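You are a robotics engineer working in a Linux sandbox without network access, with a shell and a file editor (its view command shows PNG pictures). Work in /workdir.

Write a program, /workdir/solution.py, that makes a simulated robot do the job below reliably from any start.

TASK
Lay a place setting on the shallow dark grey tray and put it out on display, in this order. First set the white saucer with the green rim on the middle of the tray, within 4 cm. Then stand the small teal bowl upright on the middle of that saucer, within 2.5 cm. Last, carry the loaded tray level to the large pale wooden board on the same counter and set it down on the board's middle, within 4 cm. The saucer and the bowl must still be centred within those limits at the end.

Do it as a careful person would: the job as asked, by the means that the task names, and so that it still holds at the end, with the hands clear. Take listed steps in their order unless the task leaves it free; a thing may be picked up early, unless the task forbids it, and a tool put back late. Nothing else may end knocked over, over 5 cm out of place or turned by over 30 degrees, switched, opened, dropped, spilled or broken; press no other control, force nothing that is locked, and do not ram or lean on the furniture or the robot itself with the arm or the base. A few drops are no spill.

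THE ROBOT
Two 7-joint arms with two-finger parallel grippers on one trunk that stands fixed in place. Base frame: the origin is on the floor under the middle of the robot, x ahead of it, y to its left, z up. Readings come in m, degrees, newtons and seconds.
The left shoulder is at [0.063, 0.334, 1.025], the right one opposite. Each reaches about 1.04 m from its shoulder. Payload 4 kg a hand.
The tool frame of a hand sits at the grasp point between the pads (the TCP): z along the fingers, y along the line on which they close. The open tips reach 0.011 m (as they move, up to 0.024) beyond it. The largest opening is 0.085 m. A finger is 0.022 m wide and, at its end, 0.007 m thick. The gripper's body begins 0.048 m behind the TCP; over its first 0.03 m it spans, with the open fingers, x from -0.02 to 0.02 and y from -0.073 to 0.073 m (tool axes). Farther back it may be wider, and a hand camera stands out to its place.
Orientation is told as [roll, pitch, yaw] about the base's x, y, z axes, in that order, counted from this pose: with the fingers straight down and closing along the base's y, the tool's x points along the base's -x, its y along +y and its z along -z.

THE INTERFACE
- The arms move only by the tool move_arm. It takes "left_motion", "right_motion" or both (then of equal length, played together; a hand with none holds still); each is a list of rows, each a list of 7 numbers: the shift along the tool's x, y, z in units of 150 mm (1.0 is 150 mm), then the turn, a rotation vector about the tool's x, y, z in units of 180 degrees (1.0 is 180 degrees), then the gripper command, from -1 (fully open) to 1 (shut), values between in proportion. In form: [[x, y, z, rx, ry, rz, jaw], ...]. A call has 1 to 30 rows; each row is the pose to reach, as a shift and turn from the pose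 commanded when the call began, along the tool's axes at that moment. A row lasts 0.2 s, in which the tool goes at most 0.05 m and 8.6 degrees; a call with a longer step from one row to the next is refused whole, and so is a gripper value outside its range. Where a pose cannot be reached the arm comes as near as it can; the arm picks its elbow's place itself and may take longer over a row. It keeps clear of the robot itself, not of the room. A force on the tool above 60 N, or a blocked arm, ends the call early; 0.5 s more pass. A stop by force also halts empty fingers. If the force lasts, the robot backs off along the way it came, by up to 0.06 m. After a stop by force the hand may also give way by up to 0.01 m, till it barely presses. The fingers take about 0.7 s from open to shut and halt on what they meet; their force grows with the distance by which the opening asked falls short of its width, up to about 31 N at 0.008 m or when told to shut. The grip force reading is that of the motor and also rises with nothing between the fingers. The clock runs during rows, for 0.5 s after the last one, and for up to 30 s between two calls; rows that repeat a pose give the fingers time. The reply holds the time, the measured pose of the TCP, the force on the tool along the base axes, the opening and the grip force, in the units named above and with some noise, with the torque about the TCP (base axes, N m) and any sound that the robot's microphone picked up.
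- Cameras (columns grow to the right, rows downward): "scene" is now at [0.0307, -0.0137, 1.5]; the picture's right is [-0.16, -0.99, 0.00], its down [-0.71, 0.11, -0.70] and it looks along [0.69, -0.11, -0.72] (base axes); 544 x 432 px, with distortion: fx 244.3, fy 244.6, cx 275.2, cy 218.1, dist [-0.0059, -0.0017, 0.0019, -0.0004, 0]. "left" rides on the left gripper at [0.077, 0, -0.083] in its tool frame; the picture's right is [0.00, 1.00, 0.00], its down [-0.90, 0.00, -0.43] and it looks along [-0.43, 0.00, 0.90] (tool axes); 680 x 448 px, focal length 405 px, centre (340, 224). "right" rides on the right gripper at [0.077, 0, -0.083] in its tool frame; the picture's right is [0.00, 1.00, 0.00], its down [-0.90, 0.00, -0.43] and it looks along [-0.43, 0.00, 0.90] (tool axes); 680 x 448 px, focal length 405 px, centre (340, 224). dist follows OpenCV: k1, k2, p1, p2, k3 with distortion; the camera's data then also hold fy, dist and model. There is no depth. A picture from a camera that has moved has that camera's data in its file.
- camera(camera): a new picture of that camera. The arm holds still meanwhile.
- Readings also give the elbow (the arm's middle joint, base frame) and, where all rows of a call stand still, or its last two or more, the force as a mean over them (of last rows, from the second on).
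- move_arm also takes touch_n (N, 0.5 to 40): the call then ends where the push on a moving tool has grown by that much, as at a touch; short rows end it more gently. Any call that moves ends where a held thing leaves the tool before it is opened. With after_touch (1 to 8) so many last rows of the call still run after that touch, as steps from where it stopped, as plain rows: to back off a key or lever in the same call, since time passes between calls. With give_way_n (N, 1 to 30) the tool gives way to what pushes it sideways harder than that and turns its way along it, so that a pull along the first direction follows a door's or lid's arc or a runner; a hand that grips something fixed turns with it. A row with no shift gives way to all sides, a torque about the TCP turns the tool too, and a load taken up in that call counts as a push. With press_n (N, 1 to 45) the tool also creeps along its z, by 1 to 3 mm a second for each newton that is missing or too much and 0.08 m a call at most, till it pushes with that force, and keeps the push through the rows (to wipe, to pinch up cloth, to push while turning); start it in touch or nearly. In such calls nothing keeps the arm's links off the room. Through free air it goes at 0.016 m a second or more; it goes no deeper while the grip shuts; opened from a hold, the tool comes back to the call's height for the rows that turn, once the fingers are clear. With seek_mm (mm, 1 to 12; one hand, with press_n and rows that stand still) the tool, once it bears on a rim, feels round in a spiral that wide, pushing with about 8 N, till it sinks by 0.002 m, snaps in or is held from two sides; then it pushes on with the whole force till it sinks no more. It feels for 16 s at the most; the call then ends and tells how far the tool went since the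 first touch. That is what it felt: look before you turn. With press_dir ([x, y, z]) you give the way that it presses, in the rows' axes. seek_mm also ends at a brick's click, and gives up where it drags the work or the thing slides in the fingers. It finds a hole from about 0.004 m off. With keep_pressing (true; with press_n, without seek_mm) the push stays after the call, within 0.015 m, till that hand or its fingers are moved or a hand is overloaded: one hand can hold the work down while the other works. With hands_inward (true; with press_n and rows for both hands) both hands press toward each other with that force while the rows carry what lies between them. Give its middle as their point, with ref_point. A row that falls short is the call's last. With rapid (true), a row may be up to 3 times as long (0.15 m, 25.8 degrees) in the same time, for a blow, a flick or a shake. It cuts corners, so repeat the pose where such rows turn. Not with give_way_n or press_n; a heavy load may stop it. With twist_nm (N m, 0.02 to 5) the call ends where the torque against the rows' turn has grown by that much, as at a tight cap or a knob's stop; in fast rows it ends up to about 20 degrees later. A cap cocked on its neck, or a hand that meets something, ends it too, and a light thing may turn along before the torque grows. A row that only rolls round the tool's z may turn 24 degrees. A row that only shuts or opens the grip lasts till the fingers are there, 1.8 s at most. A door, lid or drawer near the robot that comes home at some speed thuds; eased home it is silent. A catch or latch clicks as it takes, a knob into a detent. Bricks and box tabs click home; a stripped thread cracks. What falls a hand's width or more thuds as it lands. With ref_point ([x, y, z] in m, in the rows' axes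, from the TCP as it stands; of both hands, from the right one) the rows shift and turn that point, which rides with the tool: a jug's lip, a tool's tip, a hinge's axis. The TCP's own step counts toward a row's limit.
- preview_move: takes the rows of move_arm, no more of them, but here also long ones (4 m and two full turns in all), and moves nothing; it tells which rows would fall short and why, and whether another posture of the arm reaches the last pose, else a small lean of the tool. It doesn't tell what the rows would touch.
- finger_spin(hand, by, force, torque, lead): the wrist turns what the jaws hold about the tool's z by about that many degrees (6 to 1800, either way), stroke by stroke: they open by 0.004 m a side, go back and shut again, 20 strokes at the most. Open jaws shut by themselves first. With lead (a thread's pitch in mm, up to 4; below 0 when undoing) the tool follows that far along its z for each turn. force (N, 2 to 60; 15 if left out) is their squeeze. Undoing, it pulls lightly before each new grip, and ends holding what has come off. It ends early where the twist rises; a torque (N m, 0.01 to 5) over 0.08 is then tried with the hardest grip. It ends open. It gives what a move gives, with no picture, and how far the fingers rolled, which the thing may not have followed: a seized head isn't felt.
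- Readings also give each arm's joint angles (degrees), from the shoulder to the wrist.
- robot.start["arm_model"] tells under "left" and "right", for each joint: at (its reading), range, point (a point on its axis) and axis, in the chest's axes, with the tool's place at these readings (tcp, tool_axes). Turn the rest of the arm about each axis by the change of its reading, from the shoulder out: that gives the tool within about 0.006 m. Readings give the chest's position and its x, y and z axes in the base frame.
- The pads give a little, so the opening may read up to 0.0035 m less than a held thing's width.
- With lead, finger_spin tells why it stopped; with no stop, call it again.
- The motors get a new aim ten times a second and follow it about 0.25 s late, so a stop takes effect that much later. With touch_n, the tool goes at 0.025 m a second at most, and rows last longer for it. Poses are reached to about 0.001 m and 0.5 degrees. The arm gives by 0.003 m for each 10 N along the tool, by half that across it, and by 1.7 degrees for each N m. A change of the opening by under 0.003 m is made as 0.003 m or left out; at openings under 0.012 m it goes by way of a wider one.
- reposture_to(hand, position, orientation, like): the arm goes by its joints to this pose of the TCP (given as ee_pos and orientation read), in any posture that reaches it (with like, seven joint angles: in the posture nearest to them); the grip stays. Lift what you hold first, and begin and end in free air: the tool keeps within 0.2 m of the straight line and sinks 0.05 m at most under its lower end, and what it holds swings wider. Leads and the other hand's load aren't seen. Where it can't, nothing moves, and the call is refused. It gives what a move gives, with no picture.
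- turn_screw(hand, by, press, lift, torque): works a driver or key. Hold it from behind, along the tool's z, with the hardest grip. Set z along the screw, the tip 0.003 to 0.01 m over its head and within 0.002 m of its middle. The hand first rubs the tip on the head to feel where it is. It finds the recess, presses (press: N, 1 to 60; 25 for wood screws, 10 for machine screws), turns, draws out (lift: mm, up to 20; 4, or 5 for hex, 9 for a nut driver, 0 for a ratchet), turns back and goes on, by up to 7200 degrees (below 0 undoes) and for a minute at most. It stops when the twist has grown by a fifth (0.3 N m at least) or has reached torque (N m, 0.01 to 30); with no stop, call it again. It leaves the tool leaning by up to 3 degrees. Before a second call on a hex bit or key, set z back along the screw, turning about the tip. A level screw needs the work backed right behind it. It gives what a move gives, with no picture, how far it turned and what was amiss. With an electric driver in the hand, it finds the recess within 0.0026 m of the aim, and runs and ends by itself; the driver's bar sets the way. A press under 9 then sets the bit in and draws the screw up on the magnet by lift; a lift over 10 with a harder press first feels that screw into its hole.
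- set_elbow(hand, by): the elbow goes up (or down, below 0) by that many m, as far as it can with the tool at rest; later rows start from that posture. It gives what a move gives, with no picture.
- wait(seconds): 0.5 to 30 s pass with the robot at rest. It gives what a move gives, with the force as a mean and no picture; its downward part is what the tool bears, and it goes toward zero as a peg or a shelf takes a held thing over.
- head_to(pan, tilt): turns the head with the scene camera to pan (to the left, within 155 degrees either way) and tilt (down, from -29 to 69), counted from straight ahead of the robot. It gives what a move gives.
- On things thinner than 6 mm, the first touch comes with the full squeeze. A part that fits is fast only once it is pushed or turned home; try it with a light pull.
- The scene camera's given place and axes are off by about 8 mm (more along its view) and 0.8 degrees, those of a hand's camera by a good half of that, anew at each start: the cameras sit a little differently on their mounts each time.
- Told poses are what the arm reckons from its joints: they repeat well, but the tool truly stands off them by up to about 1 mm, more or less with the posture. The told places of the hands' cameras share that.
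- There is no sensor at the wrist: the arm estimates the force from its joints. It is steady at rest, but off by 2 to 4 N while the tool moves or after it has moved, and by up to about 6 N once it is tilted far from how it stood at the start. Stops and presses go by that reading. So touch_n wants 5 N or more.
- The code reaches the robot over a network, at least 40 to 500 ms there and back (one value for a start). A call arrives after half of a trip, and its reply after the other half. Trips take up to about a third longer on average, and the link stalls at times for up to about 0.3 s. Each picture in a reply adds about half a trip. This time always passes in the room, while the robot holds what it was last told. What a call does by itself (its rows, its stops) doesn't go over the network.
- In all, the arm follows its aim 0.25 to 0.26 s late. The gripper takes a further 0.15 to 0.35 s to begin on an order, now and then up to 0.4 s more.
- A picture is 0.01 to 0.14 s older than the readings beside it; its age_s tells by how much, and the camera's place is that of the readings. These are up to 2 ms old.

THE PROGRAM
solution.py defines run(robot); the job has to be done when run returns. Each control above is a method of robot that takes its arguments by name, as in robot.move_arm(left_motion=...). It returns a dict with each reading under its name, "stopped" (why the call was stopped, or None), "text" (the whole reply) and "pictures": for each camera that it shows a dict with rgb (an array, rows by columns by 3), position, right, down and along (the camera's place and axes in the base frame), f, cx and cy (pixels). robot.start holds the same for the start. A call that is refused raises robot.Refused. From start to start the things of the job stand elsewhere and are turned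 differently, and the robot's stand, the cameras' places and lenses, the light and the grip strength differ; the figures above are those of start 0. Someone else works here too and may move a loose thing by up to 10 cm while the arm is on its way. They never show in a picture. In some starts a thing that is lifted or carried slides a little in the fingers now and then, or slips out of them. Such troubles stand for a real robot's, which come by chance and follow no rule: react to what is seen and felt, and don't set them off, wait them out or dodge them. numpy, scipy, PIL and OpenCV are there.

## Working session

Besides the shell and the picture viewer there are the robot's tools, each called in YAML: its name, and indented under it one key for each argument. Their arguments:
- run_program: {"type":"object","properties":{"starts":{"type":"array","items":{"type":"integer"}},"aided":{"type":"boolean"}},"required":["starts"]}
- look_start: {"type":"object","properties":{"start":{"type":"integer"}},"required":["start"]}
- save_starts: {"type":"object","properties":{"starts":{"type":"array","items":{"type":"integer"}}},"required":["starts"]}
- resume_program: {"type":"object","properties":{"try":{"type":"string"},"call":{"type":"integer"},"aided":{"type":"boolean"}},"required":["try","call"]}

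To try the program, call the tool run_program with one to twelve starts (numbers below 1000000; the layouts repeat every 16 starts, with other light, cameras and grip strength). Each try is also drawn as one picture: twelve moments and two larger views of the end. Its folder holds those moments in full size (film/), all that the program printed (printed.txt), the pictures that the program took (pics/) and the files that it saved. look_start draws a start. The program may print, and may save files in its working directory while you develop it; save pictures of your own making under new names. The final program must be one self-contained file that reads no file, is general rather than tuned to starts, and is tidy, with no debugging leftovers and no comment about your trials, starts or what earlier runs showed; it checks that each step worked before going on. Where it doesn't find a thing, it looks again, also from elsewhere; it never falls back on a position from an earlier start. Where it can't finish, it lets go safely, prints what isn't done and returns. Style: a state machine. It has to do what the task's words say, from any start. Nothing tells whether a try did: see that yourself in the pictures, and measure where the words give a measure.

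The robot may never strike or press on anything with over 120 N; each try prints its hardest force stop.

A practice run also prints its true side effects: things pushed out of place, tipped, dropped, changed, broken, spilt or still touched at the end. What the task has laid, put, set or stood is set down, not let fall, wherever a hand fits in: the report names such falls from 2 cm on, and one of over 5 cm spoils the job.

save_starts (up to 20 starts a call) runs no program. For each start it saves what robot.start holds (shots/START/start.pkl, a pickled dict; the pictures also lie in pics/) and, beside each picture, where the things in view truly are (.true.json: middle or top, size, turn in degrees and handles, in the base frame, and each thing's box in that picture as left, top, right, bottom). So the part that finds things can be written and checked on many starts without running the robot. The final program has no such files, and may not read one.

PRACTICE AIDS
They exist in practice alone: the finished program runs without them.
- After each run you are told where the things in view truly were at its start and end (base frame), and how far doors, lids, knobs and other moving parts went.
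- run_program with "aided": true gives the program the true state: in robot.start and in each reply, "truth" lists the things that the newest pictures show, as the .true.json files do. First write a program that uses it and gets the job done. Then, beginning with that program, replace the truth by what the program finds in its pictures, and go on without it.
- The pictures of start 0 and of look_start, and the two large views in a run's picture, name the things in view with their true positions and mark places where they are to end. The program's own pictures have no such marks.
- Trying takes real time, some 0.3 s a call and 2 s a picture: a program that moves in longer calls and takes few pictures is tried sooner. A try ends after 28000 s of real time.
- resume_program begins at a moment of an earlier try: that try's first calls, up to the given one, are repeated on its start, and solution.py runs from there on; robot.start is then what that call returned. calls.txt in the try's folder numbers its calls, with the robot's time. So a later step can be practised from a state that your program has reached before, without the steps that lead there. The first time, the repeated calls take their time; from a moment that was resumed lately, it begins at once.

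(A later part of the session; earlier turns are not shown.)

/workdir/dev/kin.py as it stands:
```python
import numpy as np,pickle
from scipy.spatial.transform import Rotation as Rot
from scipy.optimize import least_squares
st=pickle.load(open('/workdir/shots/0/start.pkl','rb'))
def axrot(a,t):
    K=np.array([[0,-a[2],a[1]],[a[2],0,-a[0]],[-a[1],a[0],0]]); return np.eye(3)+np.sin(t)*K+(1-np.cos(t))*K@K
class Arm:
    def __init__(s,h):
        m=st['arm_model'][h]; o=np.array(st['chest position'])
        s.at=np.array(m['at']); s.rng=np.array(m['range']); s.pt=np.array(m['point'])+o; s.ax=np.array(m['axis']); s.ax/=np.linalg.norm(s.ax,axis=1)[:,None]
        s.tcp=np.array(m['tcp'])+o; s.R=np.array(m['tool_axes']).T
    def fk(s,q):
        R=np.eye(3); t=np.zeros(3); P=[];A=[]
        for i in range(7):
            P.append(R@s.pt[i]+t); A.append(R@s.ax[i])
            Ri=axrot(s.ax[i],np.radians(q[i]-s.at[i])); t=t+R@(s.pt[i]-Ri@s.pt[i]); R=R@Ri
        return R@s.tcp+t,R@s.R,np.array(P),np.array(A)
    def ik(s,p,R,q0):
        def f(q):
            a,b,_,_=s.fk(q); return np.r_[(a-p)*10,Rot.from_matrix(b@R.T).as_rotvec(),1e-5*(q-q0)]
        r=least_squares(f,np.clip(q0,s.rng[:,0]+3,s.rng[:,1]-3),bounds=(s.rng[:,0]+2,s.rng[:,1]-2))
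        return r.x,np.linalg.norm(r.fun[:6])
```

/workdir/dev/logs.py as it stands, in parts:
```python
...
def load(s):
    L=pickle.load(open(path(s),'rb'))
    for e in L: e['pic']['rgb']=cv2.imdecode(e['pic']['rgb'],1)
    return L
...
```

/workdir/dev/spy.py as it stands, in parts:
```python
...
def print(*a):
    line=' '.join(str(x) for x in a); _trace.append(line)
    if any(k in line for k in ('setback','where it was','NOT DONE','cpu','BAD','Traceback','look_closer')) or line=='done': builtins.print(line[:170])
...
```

```bash
cd /workdir; cat runs/015_start17/trace.txt | cut -c1-250 | sed -n 1,140p
```

```text
   0.0 s  set_up
     # 1 head_to  saucer[0.52, 0.3, 0.999]y-90t0 tray[0.61, 0.037, 0.924]y176t0 bowl[0.768, 0.456, 0.94]y41t0 board[0.57, -0.36, 0.929]y96t0 cup[0.52, 0.3, 0.952]y-90t0
     # 2 l [0.4407, 0.3508, 1.1452] Fz0.6 g0.0851 q[-33, 12, -39, 77, 8, 93, 175] | r [0.44, -0.0097, 1.1446] Fz1.9 g0.0851 q[39, 26, -1, 54, 1, 100, 140]   
     # 5 l [0.4998, 0.35, 1.1449] Fz1.7 g0.0851 q[-30, 4, -28, 88, 1, 68, 92] | r [0.5, -0.01, 1.1452] Fz1.5 g0.0851 q[55, 21, 18, 66, 6, 78, 51]   
     # 8 l [0.4696, 0.3505, 1.1451] Fz4.2 g0.0851 q[-32, -5, -24, 98, -5, 62, 8] | r [0.4699, -0.0098, 1.1451] Fz1.0 g0.0851 q[73, 16, 35, 77, 7, 71, -42]   
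     # 11 l [0.5701, 0.3496, 1.145] Fz2.5 g0.0851 q[-30, -1, -25, 106, -7, 30, 9] | r [0.569, -0.0101, 1.1454] Fz1.5 g0.0851 q[76, 19, 40, 86, 22, 46, -52]   
     # 14 l [0.5193, 0.0099, 1.1443] Fz2.7 g0.0851 q[17, 22, -47, 79, 49, 72, -70] | r [0.5199, -0.35, 1.1446] Fz0.5 g0.0851 q[65, -11, 58, 104, 16, 48, -12]   
     # 17 l [0.3397, 0.5605, 1.2202] Fz2.9 g0.0851 q[-10, -19, 28, 98, -2, 66, 20] | r [0.3391, -0.5604, 1.2196] Fz0.1 g0.0851 q[39, -36, 40, 98, 33, 75, -16]   
     # 18 r [0.3401, -0.5597, 1.2203] Fz0.6 g0.0851 q[1, -21, 33, 98, 4, 66, 14]   
     eyes 11 board(None,0.69) 1.0mm/0.3d; tray(None,0.7) 0.5mm/0.2d; saucer(None,0.85) 0.7mm; bowl(None,0.78) 2.6mm
  23.9 s  choose
  saucer on the tray: no
  bowl on the saucer: no
  tray on the board: no
  23.9 s  take_dish
     # 22 r [0.5224, 0.1736, 1.0829] Fz-0.1 g0.0304 q[24, 35, -1, 86, -81, 56, 24]   
     eyes 13 saucer(0.62,0.62) 2.3mm
     # 25 r [0.5219, 0.1756, 1.0286] Fz2.7 g0.0304 q[24, 40, -3, 90, -86, 54, 33]   
     eyes 15 saucer(0.57,0.57) 1.4mm
     # 28 r [0.5224, 0.2206, 1.0091] Fz-0.1 g0.0304 q[27, 44, -4, 86, -88, 50, 33]   
     # 29 r [0.5226, 0.2206, 1.01] Fz1.3 g0.0055 q[27, 44, -4, 86, -88, 50, 34]   
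     # 30 r [0.5227, 0.2209, 1.0317] Fz-0.5 g0.0055 q[28, 42, -2, 85, -86, 51, 29]    saucer[0.521, 0.3, 1.021]y-91t2
  54.7 s  carry_dish
     # 32 r [0.6125, -0.0391, 1.0262] Fz0.4 g0.0053 q[17, 38, 15, 70, -51, 75, 9]    saucer[0.609, 0.027, 0.979]y-94t28
     eyes 17 tray(0.58,0.58) 0.7mm/0.3d
  59.0 s  lay_saucer
     # 35 r [0.6165, 0.0112, 1.0262] Fz-1.5 g0.0053 q[21, 40, 14, 66, -51, 73, 4]    saucer[0.614, 0.078, 0.979]y-94t28
     # 36 r [0.6173, 0.0111, 0.9925] Fz1.0 g0.0053 q[20, 42, 12, 70, -52, 69, 8] 10 (right hand): the force on the tool change   saucer[0.614, 0.079, 0.948]y-94t26
     # 37 r [0.6171, 0.0106, 0.9924] Fz1.1 g0.0179 q[21, 42, 13, 69, -52, 69, 7]    saucer[0.614, 0.077, 0.946]y-94t23
     # 38 r [0.6131, 0.0113, 0.9505] Fz1.4 g0.0179 q[21, 44, 12, 74, -53, 65, 11]    saucer[0.613, 0.087, 0.929]y-96t1
  70.7 s  leave_dish
     # 39 r [0.6132, -0.0203, 0.9895] Fz0.7 g0.0179 q[18, 40, 12, 72, -51, 70, 10]   
     # 40 r [0.6127, -0.0188, 1.0845] Fz1.1 g0.0179 q[19, 37, 15, 61, -49, 81, 0]   
  74.3 s  look
     # 42 r [0.3393, -0.5577, 1.2282] Fz1.1 g0.0179 q[7, -23, 34, 97, 9, 68, 8]   
     eyes 18 board(0.69,0.69) 0.7mm/0.5d; tray(0.61,0.6) 0.0mm/0.0d; saucer(0.05,0.86) 0.8mm; bowl(0.56,0.56) 1.7mm; cup(0.63,0.63) 0.9mm
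  78.8 s  choose
  saucer on the tray: 51 mm off
  bowl on the saucer: no
  tray on the board: no
  78.8 s  take_dish
     # 46 l [0.5071, 0.0593, 1.0837] Fz3.4 g0.0184 q[19, 22, -45, 93, 58, 72, -6]   
     eyes 20 saucer(0.89,0.89) 0.7mm
     # 49 l [0.5081, 0.0591, 0.9905] Fz0.7 g0.0184 q[22, 28, -42, 103, 68, 64, -21]   
     eyes 22 saucer(0.82,0.83) 1.4mm
     # 52 l [0.5377, 0.0662, 0.9514] Fz2.7 g0.0184 q[22, 33, -38, 104, 73, 60, -24]   
     # 53 l [0.5377, 0.0665, 0.9517] Fz4.1 g0.0064 q[22, 33, -38, 104, 74, 60, -25]    saucer[0.615, 0.087, 0.929]y-96t1
     # 54 l [0.5383, 0.067, 0.9937] Fz4.1 g0.0 q[20, 29, -40, 100, 68, 62, -17] 6 (left hand): the held thing left the tool;    saucer[0.617, 0.088, 0.928]y-97t0
  setback: stopped in row 6 (left hand): the held thing left the tool; the commanded pose is now the measured one
  99.1 s  let_go
     # 55 l [0.5384, 0.067, 0.9938] Fz4.0 g0.0179 q[20, 29, -40, 100, 68, 62, -17]   
     # 56 l [0.5071, 0.0588, 1.0321] Fz2.7 g0.0179 q[21, 25, -43, 99, 63, 67, -14]   
     # 57 l [0.5063, 0.0585, 1.0844] Fz1.6 g0.0179 q[20, 22, -44, 93, 58, 71, -6]   
 104.1 s  look_closer
     # 59 l [0.3397, 0.5609, 1.2199] Fz2.8 g0.0179 q[-11, -19, 28, 98, -3, 66, 20]   
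     # 60 l [0.4699, 0.3494, 1.1451] Fz1.7 g0.0179 q[0, -5, 3, 98, -2, 62, 5] | r [0.4701, -0.0083, 1.1454] Fz-0.1 g0.0179 q[27, 19, -32, 74, 32, 78, -60]   
     # 63 l [0.5692, 0.3507, 1.1446] Fz1.0 g0.0179 q[0, -2, 4, 107, -6, 30, 9] | r [0.5699, -0.008, 1.1447] Fz1.1 g0.0179 q[30, 20, -25, 83, 52, 60, -72]   
     # 66 l [0.5199, 0.0098, 1.1452] Fz3.5 g0.0179 q[34, 17, -21, 79, 37, 66, -63] | r [0.5197, -0.3487, 1.1499] Fz1.0 g0.0179 q[-8, -4, -4, 101, -2, 48, 5]   
     # 71 l [0.3393, 0.5608, 1.2198] Fz2.6 g0.0179 q[14, -26, 38, 98, 13, 67, 5] | r [0.3395, -0.5571, 1.2278] Fz-0.6 g0.0179 q[-19, -18, 22, 97, -5, 67, 23]   
     eyes 29 board(0.72,0.72) 0.7mm/0.5d; tray(0.74,0.75) 1.0mm/0.0d; saucer(0.89,0.89) 1.0mm; bowl(0.8,0.79) 2.6mm; cup(0.6,0.6) 0.9mm
 122.5 s  choose
  saucer on the tray: 50 mm off
  bowl on the saucer: no
  tray on the board: no
 122.5 s  take_dish
     # 75 l [0.5121, 0.0606, 1.084] Fz3.0 g0.0179 q[36, 18, -20, 93, 49, 64, 0]   
     eyes 31 saucer(0.89,0.89) 0.7mm
     # 78 l [0.5129, 0.0599, 0.9898] Fz1.6 g0.0179 q[38, 24, -17, 103, 58, 54, -15]   
     eyes 33 saucer(0.78,0.78) 1.6mm
     # 81 l [0.5429, 0.0684, 0.9513] Fz2.6 g0.0179 q[37, 28, -14, 104, 63, 48, -18]   
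     # 82 l [0.5427, 0.0684, 0.9519] Fz3.2 g0.0064 q[37, 28, -14, 104, 64, 48, -19]    saucer[0.62, 0.089, 0.929]y-97t1
     # 83 l [0.5427, 0.0684, 1.0267] Fz2.9 g0.0 q[34, 22, -17, 97, 54, 55, -5] 11 (left hand): the held thing left the tool;   saucer[0.609, 0.085, 0.928]y-98t0
  setback: stopped in row 11 (left hand): the held thing left the tool; the commanded pose is now the measured one
 151.2 s  let_go
     # 84 l [0.5427, 0.0684, 1.0267] Fz2.9 g0.0179 q[34, 22, -17, 97, 54, 55, -5]   
     # 85 l [0.5118, 0.0603, 1.0655] Fz3.3 g0.0179 q[36, 18, -19, 96, 51, 62, -2]   
     # 86 l [0.5121, 0.0602, 1.0956] Fz1.9 g0.0179 q[36, 17, -20, 92, 48, 65, 2]   
 156.0 s  look_closer
     # 88 l [0.3399, 0.5598, 1.2196] Fz1.9 g0.0179 q[12, -25, 37, 98, 12, 67, 6]   
     # 89 l [0.47, 0.4098, 1.145] Fz2.7 g0.0179 q[24, -5, 36, 98, -3, 62, 14] | r [0.469, 0.0521, 1.1431] Fz-0.6 g0.0179 q[26, 31, -55, 64, 49, 90, -72]   
     # 92 l [0.5701, 0.41, 1.1444] Fz1.3 g0.0179 q[24, -2, 40, 106, -19, 32, 28] | r [0.5688, 0.0519, 1.1425] Fz1.0 g0.0179 q[26, 32, -48, 73, 67, 74, -79]   
     # 95 l [0.52, 0.0691, 1.1451] Fz2.5 g0.0179 q[35, 10, -9, 87, 29, 59, -54] | r [0.5193, -0.2886, 1.1482] Fz1.2 g0.0179 q[-40, -4, -45, 100, 2, 48, -6]   
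     # 100 l [0.3397, 0.56, 1.2194] Fz2.5 g0.0179 q[23, -29, 40, 98, 20, 69, -2] | r [0.3393, -0.5571, 1.2281] Fz-0.1 g0.0179 q[-48, -16, 5, 96, -18, 70, 35]   
     # 101 l [0.3402, 0.5603, 1.2205] Fz3.2 g0.0179 q[1, -21, 33, 98, 4, 66, 14]   
     # 102 r [0.3405, -0.5598, 1.2202] Fz1.1 g0.0179 q[0, -21, 33, 98, 4, 66, 13]   
     eyes 40 board(0.68,0.69) 0.7mm/0.5d; tray(0.71,0.71) 1.0mm/0.0d; saucer(0.89,0.9) 1.1mm; bowl(0.81,0.8) 2.6mm; cup(0.61,0.62) 0.9mm
 179.7 s  choose
  saucer on the tray: 48 mm off
  bowl on the saucer: no
  tray on the board: no
 179.7 s  take_dish
     # 106 l [0.5068, 0.0581, 1.0847] Fz3.8 g0.0179 q[26, 20, -36, 93, 55, 69, -4]   
     eyes 42 saucer(0.89,0.89) 0.6mm
     # 109 l [0.5075, 0.0571, 0.9906] Fz2.2 g0.0179 q[29, 26, -32, 103, 64, 60, -19]   
     eyes 44 saucer(0.86,0.86) 0.6mm
     # 112 l [0.5382, 0.0655, 0.9521] Fz1.3 g0.0179 q[28, 31, -29, 104, 69, 55, -23]    saucer[0.611, 0.086, 0.928]y-97t0
     # 113 l [0.5382, 0.0655, 0.9527] Fz2.4 g0.0064 q[28, 30, -28, 104, 69, 55, -23]    saucer[0.615, 0.087, 0.93]y-97t2
     # 114 l [0.5381, 0.0656, 1.0279] Fz0.7 g0.0039 q[25, 24, -32, 97, 60, 61, -9]    saucer[0.606, 0.085, 0.977]y-95t27
 208.5 s  carry_dish
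     # 116 l [0.5393, 0.0189, 1.0272] Fz-0.2 g0.0039 q[30, 30, -33, 90, 61, 66, -11]    saucer[0.607, 0.038, 0.977]y-95t26
     eyes 46 tray(0.68,0.68) 0.5mm/-0.2d
 210.6 s  lay_saucer
     # 119 l [0.5393, 0.0167, 1.0275] Fz-0.2 g0.0039 q[30, 30, -33, 90, 61, 67, -11]    saucer[0.607, 0.036, 0.977]y-95t27
     # 120 l [0.5394, 0.0168, 0.9813] Fz4.2 g0.0044 q[32, 33, -30, 94, 66, 63, -18]    saucer[0.613, 0.038, 0.941]y-96t16
     # 121 l [0.5396, 0.017, 0.9801] Fz3.2 g0.0179 q[32, 33, -30, 94, 65, 63, -18]    saucer[0.611, 0.038, 0.938]y-97t12
     # 122 l [0.5396, 0.0174, 0.9526] Fz3.3 g0.0179 q[33, 35, -29, 96, 68, 60, -22]    saucer[0.616, 0.039, 0.928]y-98t0
 220.5 s  leave_dish
     # 123 l [0.5089, 0.0088, 0.9911] Fz0.7 g0.0179 q[35, 31, -31, 95, 63, 65, -19]   
     # 124 l [0.5083, 0.0085, 1.0853] Fz1.7 g0.0179 q[33, 25, -33, 85, 56, 74, -6]   
 224.0 s  look
     # 126 l [0.339, 0.5602, 1.2193] Fz1.1 g0.0179 q[2, -22, 34, 98, 4, 66, 13]   
     eyes 47 board(0.69,0.69) 0.7mm/0.5d; tray(0.59,0.58) 0.0mm/0.3d; saucer(0.84,0.84) 1.1mm; bowl(0.56,0.56) 1.7mm; cup(0.64,0.64) 1.7mm
 228.3 s  choose
  saucer on the tray: 6 mm off
  bowl on the saucer: no
  tray on the board: no
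 228.3 s  take_dish
     # 130 l [0.7132, 0.4056, 1.0844] Fz2.5 g0.038 q[9, 30, 28, 67, -16, 59, 50]   
     eyes 49 bowl(0.8,0.8) 1.7mm
     # 133 l [0.7132, 0.4048, 1.0107] Fz3.7 g0.038 q[9, 32, 25, 77, -18, 47, 52]   
     eyes 51 bowl(0.82,0.82) 1.9mm
     # 136 l [0.7361, 0.4073, 0.9659] Fz3.5 g0.038 q[7, 38, 23, 77, -19, 42, 52]   
     # 137 l [0.7361, 0.4072, 0.9659] Fz3.9 g0.0032 q[7, 38, 23, 76, -19, 42, 52]   
     # 138 l [0.7355, 0.4076, 1.0061] Fz0.9 g0.0032 q[8, 36, 26, 72, -19, 49, 52]    bowl[0.766, 0.456, 0.98]y42t1
 247.4 s  carry_dish
     # 140 l [0.5856, -0.0077, 1.0083] Fz0.1 g0.0032 q[64, 36, 38, 75, -3, 56, -1]    bowl[0.616, 0.04, 0.982]y42t1
     eyes 53 saucer(0.88,0.88) 1.1mm
 253.4 s  stand_bowl
     # 143 l [0.5679, -0.0244, 1.0086] Fz1.6 g0.0032 q[67, 36, 38, 75, -2, 56, -4]    bowl[0.598, 0.023, 0.982]y42t1
     # 144 l [0.5687, -0.0238, 0.9806] Fz0.4 g0.0032 q[67, 38, 39, 78, -4, 52, -4] 13 (left hand): the force on the tool changed   bowl[0.599, 0.024, 0.955]y42t1
     # 145 l [0.5688, -0.024, 0.9806] Fz1.1 g0.0221 q[67, 38, 39, 78, -4, 52, -4]    bowl[0.6, 0.025, 0.953]y42t3
 260.9 s  leave_dish
     # 146 l [0.5462, -0.0281, 1.0255] Fz3.7 g0.0221 q[70, 34, 40, 76, -1, 58, -6]   
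     # 147 l [0.546, -0.0277, 1.0841] Fz2.7 g0.0221 q[69, 32, 40, 68, 0, 68, -4]   
 264.2 s  look
     # 149 l [0.341, 0.5604, 1.2203] Fz0.8 g0.0221 q[62, -47, 35, 98, 51, 92, -35]   
     # 150 l [0.3403, 0.5599, 1.2201] Fz1.5 g0.0221 q[1, -22, 33, 98, 4, 66, 14]   
     eyes 54 board(0.69,0.69) 0.7mm/0.5d; tray(0.58,0.58) 0.0mm/0.3d; saucer(0.54,0.54) 2.1mm; bowl(0.4,0.63) 2.7mm; cup(0.64,0.64) 1.7mm
 272.1 s  choose
  saucer on the tray: 5 mm off
```

```bash
cd /workdir; cat runs/015_start17/trace.txt | cut -c1-330 | sed -n 140,300p | sed -E 's/ q\[[^]]*\]//g'
```

```text
  saucer on the tray: 5 mm off
  bowl on the saucer: 18 mm off
  tray on the board: no
 272.1 s  take_dish
     # 154 l [0.526, 0.0064, 1.086] Fz1.0 g0.038   
     eyes 56 bowl(0.87,0.88) 2.7mm
     # 157 l [0.524, 0.0059, 1.015] Fz2.6 g0.038   
     eyes 58 bowl(0.89,0.89) 1.5mm
     # 160 l [0.5559, -0.0104, 0.9782] Fz2.8 g0.038   
     # 161 l [0.5559, -0.0104, 0.9778] Fz3.1 g0.0087   
     # 162 l [0.5561, -0.0101, 1.0186] Fz0.6 g0.0087    bowl[0.6, 0.025, 0.995]y42t2
 292.2 s  carry_dish
     # 164 l [0.5702, 0.0042, 1.0082] Fz-1.2 g0.0087    bowl[0.614, 0.039, 0.985]y42t2
     eyes 60 saucer(0.88,0.88) 1.1mm
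 294.1 s  stand_bowl
     # 167 l [0.5713, 0.0037, 1.008] Fz-0.5 g0.0087   
     # 168 l [0.571, 0.0025, 0.9755] Fz4.2 g0.0087    bowl[0.615, 0.037, 0.952]y42t2
     # 169 l [0.5709, 0.0036, 0.9746] Fz2.1 g0.0221    bowl[0.615, 0.038, 0.952]y41t0
 301.0 s  leave_dish
     # 170 l [0.5394, 0.0173, 1.0108] Fz1.1 g0.0221   
     # 171 l [0.5399, 0.0176, 1.0864] Fz2.8 g0.0221   
 304.5 s  look
     # 173 l [0.3393, 0.5607, 1.2194] Fz4.9 g0.0221   
     eyes 61 board(0.69,0.68) 0.7mm/0.5d; tray(0.56,0.57) 0.5mm/0.2d; saucer(0.51,0.52) 2.1mm; bowl(0.65,0.65) 0.7mm; cup(0.63,0.63) 1.7mm
 308.8 s  choose
  saucer on the tray: 4 mm off
  bowl on the saucer: 1 mm off
  tray on the board: no
 308.8 s  take_tray
     # 178 l [0.6139, 0.2007, 1.0853] Fz3.6 g0.0281 | r [0.5355, -0.1216, 1.0839] Fz2.0 g0.0281   
     eyes 64 tray(0.75,0.76) 0.5mm/0.2d
     # 182 l [0.6136, 0.2001, 0.9856] Fz2.1 g0.0281 | r [0.536, -0.1219, 0.992] Fz1.6 g0.0281   
     eyes 67 tray(0.74,0.74) 1.1mm/0.2d
     # 186 l [0.6451, 0.1996, 0.9471] Fz3.2 g0.0281 | r [0.5562, -0.1226, 0.9465] Fz1.6 g0.0281   
     # 187 l [0.6451, 0.1988, 0.9473] Fz2.9 g0.0032 | r [0.5561, -0.1223, 0.9466] Fz1.5 g0.0028   
     # 188 l [0.6446, 0.1998, 0.9818] Fz-2.5 g0.0039 | r [0.556, -0.123, 0.9812] Fz-0.2 g0.0 7 (right hand): the held thing left the tool;   saucer[0.617, 0.041, 0.946]y-97t6 tray[0.612, 0.039, 0.941]y177t6 bowl[0.616, 0.038, 0.969]y42t6
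  setback: stopped in row 7 (right hand): the held thing left the tool; the commanded pose is now the measured one
 335.1 s  let_go
     # 189 l [0.6444, 0.2001, 0.9475] Fz0.8 g0.0028 11 (left hand): the force on the tool changed   saucer[0.617, 0.04, 0.928]y-97t0 tray[0.611, 0.038, 0.924]y177t0 bowl[0.616, 0.039, 0.952]y42t0
     # 190 l [0.6443, 0.2001, 0.9474] Fz3.9 g0.0221 | r [0.556, -0.1231, 0.9811] Fz-0.1 g0.0221   
     # 191 l [0.6127, 0.2015, 0.9864] Fz2.2 g0.0221 | r [0.5355, -0.1213, 1.0266] Fz0.1 g0.0221   
     # 192 l [0.6117, 0.2, 1.0841] Fz2.2 g0.0221 | r [0.5348, -0.1214, 1.0845] Fz-2.2 g0.0221   
 343.2 s  look_closer
     # 195 l [0.3422, 0.5579, 1.2237] Fz1.4 g0.0221 | r [0.3395, -0.5602, 1.2202] Fz1.7 g0.0221   
     # 196 l [0.4701, 0.2873, 1.1457] Fz1.2 g0.0221 | r [0.4696, -0.0695, 1.1449] Fz-0.1 g0.0221   
     # 199 l [0.5708, 0.2879, 1.1462] Fz3.5 g0.0221 | r [0.5695, -0.0702, 1.1456] Fz0.6 g0.0221   
     # 202 l [0.5176, -0.0522, 1.1416] Fz3.7 g0.0221 | r [0.5198, -0.41, 1.1451] Fz-0.2 g0.0221   
     # 207 l [0.3416, 0.5583, 1.2242] Fz3.3 g0.0221 | r [0.3395, -0.5593, 1.2197] Fz0.2 g0.0221   
     # 208 r [0.3397, -0.5602, 1.2206] Fz0.1 g0.0221   
     eyes 74 board(0.75,0.74) 0.7mm/0.5d; tray(0.75,0.75) 1.0mm/-0.0d; saucer(0.64,0.64) 1.3mm; bowl(0.82,0.82) 2.7mm; cup(0.65,0.65) 0.9mm
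 364.1 s  choose
  saucer on the tray: 5 mm off
  bowl on the saucer: 3 mm off
  tray on the board: no
 364.1 s  take_tray
     # 213 l [0.6115, 0.2, 1.084] Fz2.5 g0.0281 | r [0.5393, -0.12, 1.0839] Fz0.2 g0.0281   
     eyes 77 tray(0.76,0.77) 1.0mm/-0.0d
     # 217 l [0.6113, 0.2022, 0.9838] Fz1.9 g0.0281 | r [0.5385, -0.1202, 0.9921] Fz1.6 g0.0281   
     eyes 80 tray(0.72,0.73) 1.0mm/-0.0d
     # 221 l [0.6432, 0.2006, 0.9453] Fz3.1 g0.0281 | r [0.5603, -0.1207, 0.9468] Fz1.1 g0.0281   
     # 222 l [0.6431, 0.2003, 0.9455] Fz4.2 g0.0032 | r [0.56, -0.1215, 0.9468] Fz0.0 g0.0028   
     # 223 l [0.6439, 0.2004, 0.9912] Fz-2.1 g0.0032 | r [0.5602, -0.1216, 0.9926] Fz-5.5 g0.0028    saucer[0.617, 0.041, 0.974]y-97t0 tray[0.612, 0.039, 0.97]y177t0 bowl[0.616, 0.04, 0.997]y42t0
 398.0 s  carry_tray
     # 224 l [0.6244, 0.025, 0.9891] Fz0.0 g0.0032 | r [0.5409, -0.2976, 0.9921] Fz-5.4 g0.0028    saucer[0.598, -0.135, 0.973]y-97t0 tray[0.592, -0.137, 0.968]y177t0 bowl[0.597, -0.136, 0.996]y42t0
     # 225 l [0.6244, 0.0249, 0.9894] Fz2.3 g0.02    saucer[0.599, -0.136, 0.953]y-97t8 tray[0.593, -0.138, 0.949]y177t8 bowl[0.597, -0.126, 0.975]y43t8
  setback: forced slip
 402.7 s  let_go
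     # 226 r [0.5421, -0.2978, 0.989] Fz-0.2 g0.0039 3 (right hand): the force on the tool changed   saucer[0.599, -0.136, 0.954]y-97t6 tray[0.593, -0.138, 0.95]y177t6 bowl[0.597, -0.127, 0.977]y43t6
     # 227 r [0.5421, -0.2975, 0.989] Fz0.1 g0.0221    saucer[0.598, -0.136, 0.953]y-97t8 tray[0.593, -0.138, 0.949]y177t8 bowl[0.597, -0.126, 0.975]y43t8
     # 228 l [0.5921, 0.0264, 1.0282] Fz1.9 g0.02 | r [0.5211, -0.2953, 1.0326] Fz-0.4 g0.0221   
     # 229 l [0.5919, 0.0261, 1.0822] Fz2.0 g0.02 | r [0.5207, -0.2963, 1.0832] Fz-0.8 g0.0221   
 409.5 s  look_closer
     # 232 l [0.3402, 0.5577, 1.2231] Fz2.4 g0.02 | r [0.3366, -0.5591, 1.2158] Fz-0.5 g0.0221   
     # 233 l [0.3399, 0.56, 1.2203] Fz1.7 g0.02   
     # 234 r [0.3404, -0.56, 1.2201] Fz1.1 g0.0221   
     # 235 l [0.4708, 0.3503, 1.1448] Fz2.2 g0.02 | r [0.47, -0.0094, 1.1452] Fz0.0 g0.0221   
     # 238 l [0.5712, 0.3502, 1.1452] Fz1.4 g0.02 | r [0.5701, -0.0098, 1.1454] Fz1.3 g0.0221   
     # 241 l [0.5223, 0.0099, 1.1461] Fz3.2 g0.02 | r [0.52, -0.3503, 1.1455] Fz1.3 g0.0221   
     # 246 l [0.3398, 0.5603, 1.2194] Fz3.2 g0.02 | r [0.3392, -0.5598, 1.2204] Fz1.9 g0.0221   
     # 247 l [0.34, 0.5596, 1.2197] Fz3.1 g0.02   
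     # 248 r [0.3402, -0.5597, 1.2203] Fz1.3 g0.0221   
     eyes 87 board(0.43,0.43) 1.0mm/0.7d; tray(0.68,0.68) 1.1mm/0.2d; saucer(0.81,0.81) 1.7mm; bowl(0.86,0.86) 2.8mm; cup(0.62,0.62) 0.9mm
 437.0 s  choose
  saucer on the tray: 5 mm off
  bowl on the saucer: 8 mm off
  tray on the board: no
 437.0 s  take_tray
     # 253 l [0.5555, 0.034, 1.0851] Fz2.2 g0.0281 | r [0.5544, -0.2877, 1.0824] Fz1.6 g0.0281   
     eyes 90 tray(0.68,0.68) 0.4mm/0.4d
     # 257 l [0.5543, 0.0332, 0.9851] Fz3.1 g0.0281 | r [0.554, -0.289, 1.0371] Fz3.3 g0.0281   
     eyes 93 tray(0.71,0.71) 1.3mm/-0.2d
     # 261 l [0.59, 0.0273, 0.9478] Fz1.9 g0.0281 | r [0.5757, -0.2968, 0.992] Fz1.5 g0.0281   
     # 262 l [0.59, 0.0271, 0.948] Fz2.2 g0.0028 | r [0.5757, -0.296, 0.992] Fz1.8 g0.0028   
     # 263 l [0.5908, 0.0242, 0.9924] Fz-3.0 g0.0032 | r [0.5776, -0.3024, 0.9911] Fz-0.1 g0.0032    saucer[0.599, -0.138, 0.971]y-97t1 tray[0.594, -0.14, 0.967]y177t1 bowl[0.598, -0.131, 0.995]y43t1
 470.9 s  carry_tray
     # 265 l [0.5754, -0.0939, 0.9926] Fz-2.1 g0.0032 | r [0.5647, -0.4203, 0.9932] Fz1.8 g0.0 7 (right hand): the held thing left the tool;   saucer[0.587, -0.256, 0.964]y-96t2 tray[0.581, -0.257, 0.96]y178t2 bowl[0.585, -0.25, 0.987]y44t2
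  setback: stopped in row 7 (right hand): the held thing left the tool; the commanded pose is now the measured one
 473.2 s  let_go
     # 266 l [0.576, -0.0931, 0.9814] Fz-0.4 g0.0032 5 (left hand): the force on the tool changed    saucer[0.587, -0.255, 0.958]y-96t0 tray[0.581, -0.257, 0.954]y178t0 bowl[0.585, -0.248, 0.982]y44t0
     # 267 l [0.576, -0.0931, 0.9814] Fz2.0 g0.0221 | r [0.5649, -0.4204, 0.992] Fz2.2 g0.0221   
     # 268 l [0.5436, -0.0918, 1.0198] Fz1.5 g0.0221 | r [0.5436, -0.4195, 1.037] Fz0.3 g0.0221   
     # 269 l [0.5437, -0.0924, 1.084] Fz2.5 g0.0221 | r [0.5441, -0.4192, 1.0827] Fz-1.4 g0.0221   
 480.6 s  look_closer
     # 272 l [0.3427, 0.5608, 1.2215] Fz2.2 g0.0221 | r [0.3403, -0.5599, 1.218] Fz-0.3 g0.0221   
     # 273 r [0.3399, -0.5597, 1.2201] Fz1.1 g0.0221   
     # 274 l [0.4726, 0.4097, 1.1465] Fz-0.8 g0.0221 | r [0.4679, 0.0507, 1.1478] Fz-0.8 g0.0221   
     # 277 l [0.5719, 0.409, 1.1457] Fz2.8 g0.0221 | r [0.5684, 0.0512, 1.1471] Fz-0.1 g0.0221   
     # 280 l [0.5204, 0.0692, 1.1451] Fz-0.2 g0.0221 | r [0.5188, -0.2895, 1.1466] Fz-0.5 g0.0221   
     # 285 l [0.3429, 0.5599, 1.2221] Fz2.8 g0.0221 | r [0.3394, -0.5601, 1.2198] Fz2.0 g0.0221   
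     # 286 l [0.3401, 0.5596, 1.2199] Fz1.8 g0.0221   
     # 287 r [0.3394, -0.56, 1.2203] Fz1.0 g0.0221   
     eyes 100 board(0.38,0.38) 1.0mm/0.7d; tray(0.7,0.71) 0.6mm/0.2d; saucer(0.58,0.58) 2.6mm; bowl(0.85,0.85) 1.4mm; cup(0.64,0.65) 0.9mm
 506.5 s  choose
  saucer on the tray: 7 mm off
  bowl on the saucer: 6 mm off
  tray on the board: 103 mm off
 506.5 s  take_tray
     # 292 l [0.542, -0.0922, 1.0867] Fz1.6 g0.0281 | r [0.5492, -0.4205, 1.0845] Fz1.4 g0.0281   
     eyes 103 tray(0.65,0.65) 0.9mm/0.1d
     # 296 l [0.5436, -0.0926, 1.0166] Fz1.6 g0.0281 | r [0.5499, -0.4205, 1.0226] Fz2.3 g0.0281   
     eyes 106 tray(0.71,0.71) 1.4mm/-0.6d
     # 300 l [0.5782, -0.0941, 0.9785] Fz3.4 g0.0281 | r [0.5696, -0.4206, 0.977] Fz0.5 g0.0281   
     # 301 l [0.5783, -0.0938, 0.9784] Fz3.0 g0.0028 | r [0.5695, -0.4206, 0.977] Fz0.2 g0.0032   
     # 302 l [0.5788, -0.0941, 0.9944] Fz-2.3 g0.0028 | r [0.5695, -0.4208, 0.9932] Fz-5.1 g0.0032    saucer[0.587, -0.256, 0.974]y-96t0 tray[0.581, -0.258, 0.97]y178t0 bowl[0.585, -0.249, 0.997]y44t0
 536.3 s  carry_tray
     # 304 l [0.5637, -0.1961, 0.9948] Fz-1.7 g0.0028 | r [0.5595, -0.5232, 0.9933] Fz-4.6 g0.0032    saucer[0.574, -0.358, 0.974]y-95t0 tray[0.569, -0.36, 0.97]y179t0 bowl[0.572, -0.351, 0.998]y45t0
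     eyes 109 board(0.78,0.77) 1.0mm/0.7d
 538.7 s  lower_tray
     # 308 l [0.5651, -0.1969, 0.9787] Fz0.7 g0.0028 | r [0.5597, -0.5237, 0.9769] Fz0.1 g0.0032 8 (right hand): the force on the tool changed   saucer[0.575, -0.359, 0.958]y-95t0 tray[0.57, -0.36, 0.954]y178t0 bowl[0.573, -0.352, 0.982]y45t0
     # 309 l [0.5652, -0.1968, 0.9786] Fz1.7 g0.0028 4 (left hand): the force on the tool changed   
     # 310 l [0.5652, -0.1968, 0.9787] Fz4.3 g0.0221 | r [0.5597, -0.5236, 0.9769] Fz0.7 g0.0221   
     # 311 l [0.5328, -0.1958, 1.0171] Fz2.2 g0.0221 | r [0.5391, -0.5232, 1.0229] Fz-0.9 g0.0221   
     # 312 l [0.5327, -0.1952, 1.084] Fz1.1 g0.0221 | r [0.5384, -0.523, 1.0844] Fz0.8 g0.0221   
 549.1 s  look
     # 315 l [0.34, 0.5611, 1.218] Fz2.0 g0.0221 | r [0.3397, -0.5596, 1.2206] Fz-0.4 g0.0221   
     eyes 110 board(0.6,0.6) 0.7mm/0.7d; tray(0.43,0.43) 1.9mm/0.2d; saucer(0.56,0.56) 2.6mm; bowl(0.7,0.7) 2.1mm; cup(0.64,0.64) 1.7mm
 554.3 s  choose
  saucer on the tray: 4 mm off
  bowl on the saucer: 6 mm off
  tray on the board: 1 mm off
done
cpu 109.1
```

```bash
cd /workdir/dev; export OMP_NUM_THREADS=1 OPENBLAS_NUM_THREADS=1; cat > t6.py <<'E'
from kin import *
import glob
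REST=np.array([0,-22,33,98,4,66,13.])
np.set_printoptions(precision=2,suppress=True)
for d in sorted(glob.glob('/workdir/shots/*/start.pkl'),key=lambda p:int(p.split('/')[3])):
    s=pickle.load(open(d,'rb')); out=[]
    for h in('left','right'):
        a=Arm(h); q0=np.array(s[h+'_joint angles']); L=[]
        for t in np.linspace(0,1,41):
            p,R,P,A=a.fk(q0+(REST-q0)*t); L.append(np.vstack([P[3:],p]))
        L=np.array(L); p0,p1=L[0,-1],L[-1,-1]; u=(p1-p0)/np.linalg.norm(p1-p0); v=L[:,-1]-p0
        dev=np.linalg.norm(v-np.clip(v@u,0,np.linalg.norm(p1-p0))[:,None]*u,axis=1).max()
        out.append(f"{h[0]} tcp xmax {L[:,-1,0].max():.2f} zmin {L[:,-1,2].min():.2f} |y|max {abs(L[:,-1,1]).max():.2f} wrist xmax {L[:,2,0].max():.2f} dev {dev:.2f}")
    print(d.split('/')[3],*out,sep=' | ')
E
python3 t6.py; grep -h "front" ../runs/01[45]*/trace.txt | head
```

```text
0 | l tcp xmax 0.40 zmin 1.22 |y|max 0.56 wrist xmax 0.34 dev 0.06 | r tcp xmax 0.41 zmin 1.22 |y|max 0.56 wrist xmax 0.35 dev 0.07
1 | l tcp xmax 0.40 zmin 1.19 |y|max 0.56 wrist xmax 0.39 dev 0.03 | r tcp xmax 0.49 zmin 1.15 |y|max 0.56 wrist xmax 0.46 dev 0.09
2 | l tcp xmax 0.40 zmin 1.16 |y|max 0.56 wrist xmax 0.39 dev 0.07 | r tcp xmax 0.44 zmin 1.15 |y|max 0.56 wrist xmax 0.38 dev 0.09
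3 | l tcp xmax 0.37 zmin 1.20 |y|max 0.56 wrist xmax 0.34 dev 0.04 | r tcp xmax 0.45 zmin 1.15 |y|max 0.56 wrist xmax 0.39 dev 0.09
4 | l tcp xmax 0.41 zmin 1.17 |y|max 0.56 wrist xmax 0.39 dev 0.06 | r tcp xmax 0.49 zmin 1.15 |y|max 0.56 wrist xmax 0.46 dev 0.09
5 | l tcp xmax 0.38 zmin 1.21 |y|max 0.56 wrist xmax 0.32 dev 0.06 | r tcp xmax 0.44 zmin 1.15 |y|max 0.56 wrist xmax 0.38 dev 0.09
6 | l tcp xmax 0.39 zmin 1.12 |y|max 0.56 wrist xmax 0.39 dev 0.08 | r tcp xmax 0.50 zmin 1.15 |y|max 0.56 wrist xmax 0.46 dev 0.10
7 | l tcp xmax 0.36 zmin 1.18 |y|max 0.56 wrist xmax 0.36 dev 0.05 | r tcp xmax 0.46 zmin 1.22 |y|max 0.56 wrist xmax 0.39 dev 0.10
8 | l tcp xmax 0.41 zmin 1.18 |y|max 0.56 wrist xmax 0.38 dev 0.04 | r tcp xmax 0.44 zmin 1.19 |y|max 0.56 wrist xmax 0.38 dev 0.09
9 | l tcp xmax 0.40 zmin 1.19 |y|max 0.56 wrist xmax 0.38 dev 0.04 | r tcp xmax 0.45 zmin 1.15 |y|max 0.56 wrist xmax 0.38 dev 0.09
10 | l tcp xmax 0.40 zmin 1.19 |y|max 0.56 wrist xmax 0.39 dev 0.04 | r tcp xmax 0.42 zmin 1.15 |y|max 0.56 wrist xmax 0.36 dev 0.08
11 | l tcp xmax 0.40 zmin 1.17 |y|max 0.56 wrist xmax 0.38 dev 0.06 | r tcp xmax 0.43 zmin 1.15 |y|max 0.56 wrist xmax 0.37 dev 0.08
12 | l tcp xmax 0.40 zmin 1.22 |y|max 0.56 wrist xmax 0.34 dev 0.06 | r tcp xmax 0.42 zmin 1.17 |y|max 0.56 wrist xmax 0.36 dev 0.07
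13 | l tcp xmax 0.39 zmin 1.15 |y|max 0.56 wrist xmax 0.39 dev 0.02 | r tcp xmax 0.43 zmin 1.15 |y|max 0.56 wrist xmax 0.37 dev 0.08
14 | l tcp xmax 0.38 zmin 1.22 |y|max 0.56 wrist xmax 0.32 dev 0.06 | r tcp xmax 0.44 zmin 1.18 |y|max 0.56 wrist xmax 0.38 dev 0.09
15 | l tcp xmax 0.40 zmin 1.15 |y|max 0.56 wrist xmax 0.40 dev 0.01 | r tcp xmax 0.52 zmin 1.15 |y|max 0.56 wrist xmax 0.46 dev 0.12
```

```bash
cd /workdir; cat runs/015_start20/trace.txt | cut -c1-330 | sed -E 's/ q\[[^]]*\]//g' | grep -v "^     # .* | r .*[0-9] *$" | sed -n 1,200p | grep -n -E "setback|off|  s  |saucer\[|eyes" | cut -c1-230 | head -90
```

```text
2:     # 1 head_to  saucer[0.42, 0.3, 0.999]y-90t0 tray[0.559, -0.033, 0.924]y83t0 bowl[0.682, 0.451, 0.94]y-177t0 board[0.573, -0.407, 0.929]y86t0 cup[0.42, 0.3, 0.952]y-90t0
5:     eyes 11 board(None,0.71) 2.0mm/0.3d; tray(None,0.72) 1.0mm/-0.0d; saucer(None,0.88) 1.4mm; bowl(None,0.88) 2.6mm
12:     eyes 13 saucer(0.57,0.57) 1.4mm
14:     eyes 15 saucer(0.53,0.53) 2.3mm
16:     # 30 r [0.4164, 0.2228, 1.01] Fz2.5 g0.0056    saucer[0.419, 0.3, 1.001]y-89t3
17:     # 31 r [0.4166, 0.2229, 1.0305] Fz-3.2 g0.0056    saucer[0.419, 0.3, 1.02]y-89t3
19:     # 33 r [0.5374, -0.1053, 1.0259] Fz-1.4 g0.0056    saucer[0.556, -0.044, 0.981]y-103t28
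20:     eyes 17 tray(0.56,0.56) 0.7mm/0.1d
22:     # 36 r [0.5875, -0.1102, 1.0265] Fz-1.9 g0.0056    saucer[0.606, -0.049, 0.982]y-103t28
23:     # 37 r [0.5883, -0.112, 0.985] Fz6.1 g0.0064    saucer[0.608, -0.048, 0.946]y-104t23
24:     # 38 r [0.5889, -0.1113, 0.9862] Fz-1.2 g0.0179    saucer[0.608, -0.049, 0.944]y-103t21
25:     # 39 r [0.5876, -0.1106, 0.9509] Fz0.0 g0.0179    saucer[0.609, -0.041, 0.931]y-104t3
27:     # 40 r [0.5793, -0.1419, 0.9899] Fz0.4 g0.0179    saucer[0.609, -0.041, 0.928]y-105t0
31:     eyes 18 board(0.54,0.54) 2.0mm/0.3d; tray(0.57,0.58) 0.5mm/0.3d; saucer(0.05,0.73) 0.2mm; bowl(0.57,0.57) 2.2mm; cup(0.59,0.59) 1.5mm
33:  saucer on the tray: 50 mm off
38:     eyes 20 saucer(0.84,0.84) 2.3mm
40:     eyes 22 saucer(0.82,0.82) 3.0mm
41:     # 53 l [0.5902, 0.0328, 0.9545] Fz-1.3 g0.0184    saucer[0.61, -0.043, 0.928]y-104t0
42:     # 54 l [0.5902, 0.0326, 0.9547] Fz-1.7 g0.0056    saucer[0.613, -0.047, 0.93]y-102t3
43:     # 55 l [0.5898, 0.0334, 1.0295] Fz-4.2 g0.0045    saucer[0.61, -0.034, 0.971]y-106t31
45:     # 57 l [0.5403, 0.0386, 1.029] Fz-3.0 g0.0045    saucer[0.56, -0.029, 0.97]y-106t31
46:     eyes 24 tray(0.63,0.63) 1.1mm/0.3d
48:     # 60 l [0.5406, 0.0398, 1.0295] Fz-2.2 g0.0045    saucer[0.56, -0.027, 0.971]y-106t32
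49:     # 61 l [0.5406, 0.0396, 0.9817] Fz-1.3 g0.0045    saucer[0.563, -0.037, 0.94]y-103t15
50:     # 62 l [0.5407, 0.0392, 0.9821] Fz-1.2 g0.0179    saucer[0.562, -0.034, 0.928]y-101t0
51:     # 63 l [0.5404, 0.0388, 0.9542] Fz-0.8 g0.0179    saucer[0.563, -0.038, 0.928]y-100t0
57:     eyes 25 board(0.54,0.54) 2.0mm/0.3d; tray(0.6,0.6) 0.5mm/-0.0d; saucer(0.75,0.75) 0.6mm; bowl(0.57,0.57) 2.2mm; cup(0.59,0.59) 1.5mm
59:  saucer on the tray: 6 mm off
64:     eyes 27 bowl(0.84,0.84) 2.3mm
66:     eyes 29 bowl(0.85,0.86) 2.3mm
72:     eyes 31 saucer(0.94,0.94) 2.1mm
83:     eyes 32 board(0.53,0.53) 2.0mm/0.3d; tray(0.58,0.58) 1.1mm/-0.4d; saucer(0.51,0.51) 2.5mm; bowl(0.53,0.61) 0.9mm; cup(0.59,0.59) 1.5mm
85:  saucer on the tray: 5 mm off
86:  bowl on the saucer: 12 mm off
89:     eyes 35 tray(0.77,0.77) 0.5mm/-0.0d
90:     eyes 38 tray(0.75,0.75) 0.5mm/-0.0d
92:     # 108 l [0.5477, -0.069, 0.9899] Fz0.3 g0.02    saucer[0.569, -0.195, 0.953]y-107t10 tray[0.565, -0.191, 0.948]y76t10 bowl[0.555, -0.186, 0.975]y168t10
93:  setback: forced slip
95:     # 109 r [0.5688, -0.3071, 0.9892] Fz1.9 g0.004 4 (right hand): the force on the tool changed   saucer[0.569, -0.195, 0.954]y-106t8 tray[0.565, -0.192, 0.949]y76t8 bowl[0.555, -0.187, 0.977]y168t8
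96:     # 110 r [0.5687, -0.3072, 0.9889] Fz0.5 g0.0221    saucer[0.569, -0.195, 0.953]y-106t10 tray[0.566, -0.191, 0.948]y76t10 bowl[0.556, -0.185, 0.975]y168t10
100:     eyes 45 board(0.3,0.3) 2.0mm/0.3d; tray(0.74,0.75) 0.5mm/0.3d; saucer(0.68,0.68) 1.6mm; bowl(0.89,0.89) 3.1mm; cup(0.66,0.65) 1.5mm
102:  saucer on the tray: 4 mm off
103:  bowl on the saucer: 16 mm off
107:     eyes 47 bowl(0.88,0.88) 1.7mm
109:     eyes 49 bowl(0.84,0.83) 1.7mm
115:     eyes 51 saucer(0.87,0.87) 1.1mm
126:     eyes 52 board(0.43,0.43) 3.5mm/0.2d; tray(0.55,0.56) 1.2mm/0.6d; saucer(0.47,0.47) 1.6mm; bowl(0.61,0.61) 2.5mm; cup(0.58,0.59) 1.5mm
128:  saucer on the tray: 4 mm off
129:  bowl on the saucer: 2 mm off
132:     eyes 55 tray(0.79,0.79) 0.7mm/0.6d
133:     eyes 58 tray(0.8,0.79) 2.2mm/0.2d
135:     eyes 61 board(0.7,0.69) 0.0mm/0.7d
140:     eyes 62 board(0.5,0.5) 2.0mm/0.3d; tray(0.44,0.45) 3.2mm/0.1d; saucer(0.45,0.45) 2.2mm; bowl(0.58,0.58) 4.0mm; cup(0.59,0.59) 1.5mm
142:  saucer on the tray: 3 mm off
143:  bowl on the saucer: 4 mm off
144:  tray on the board: 5 mm off
```

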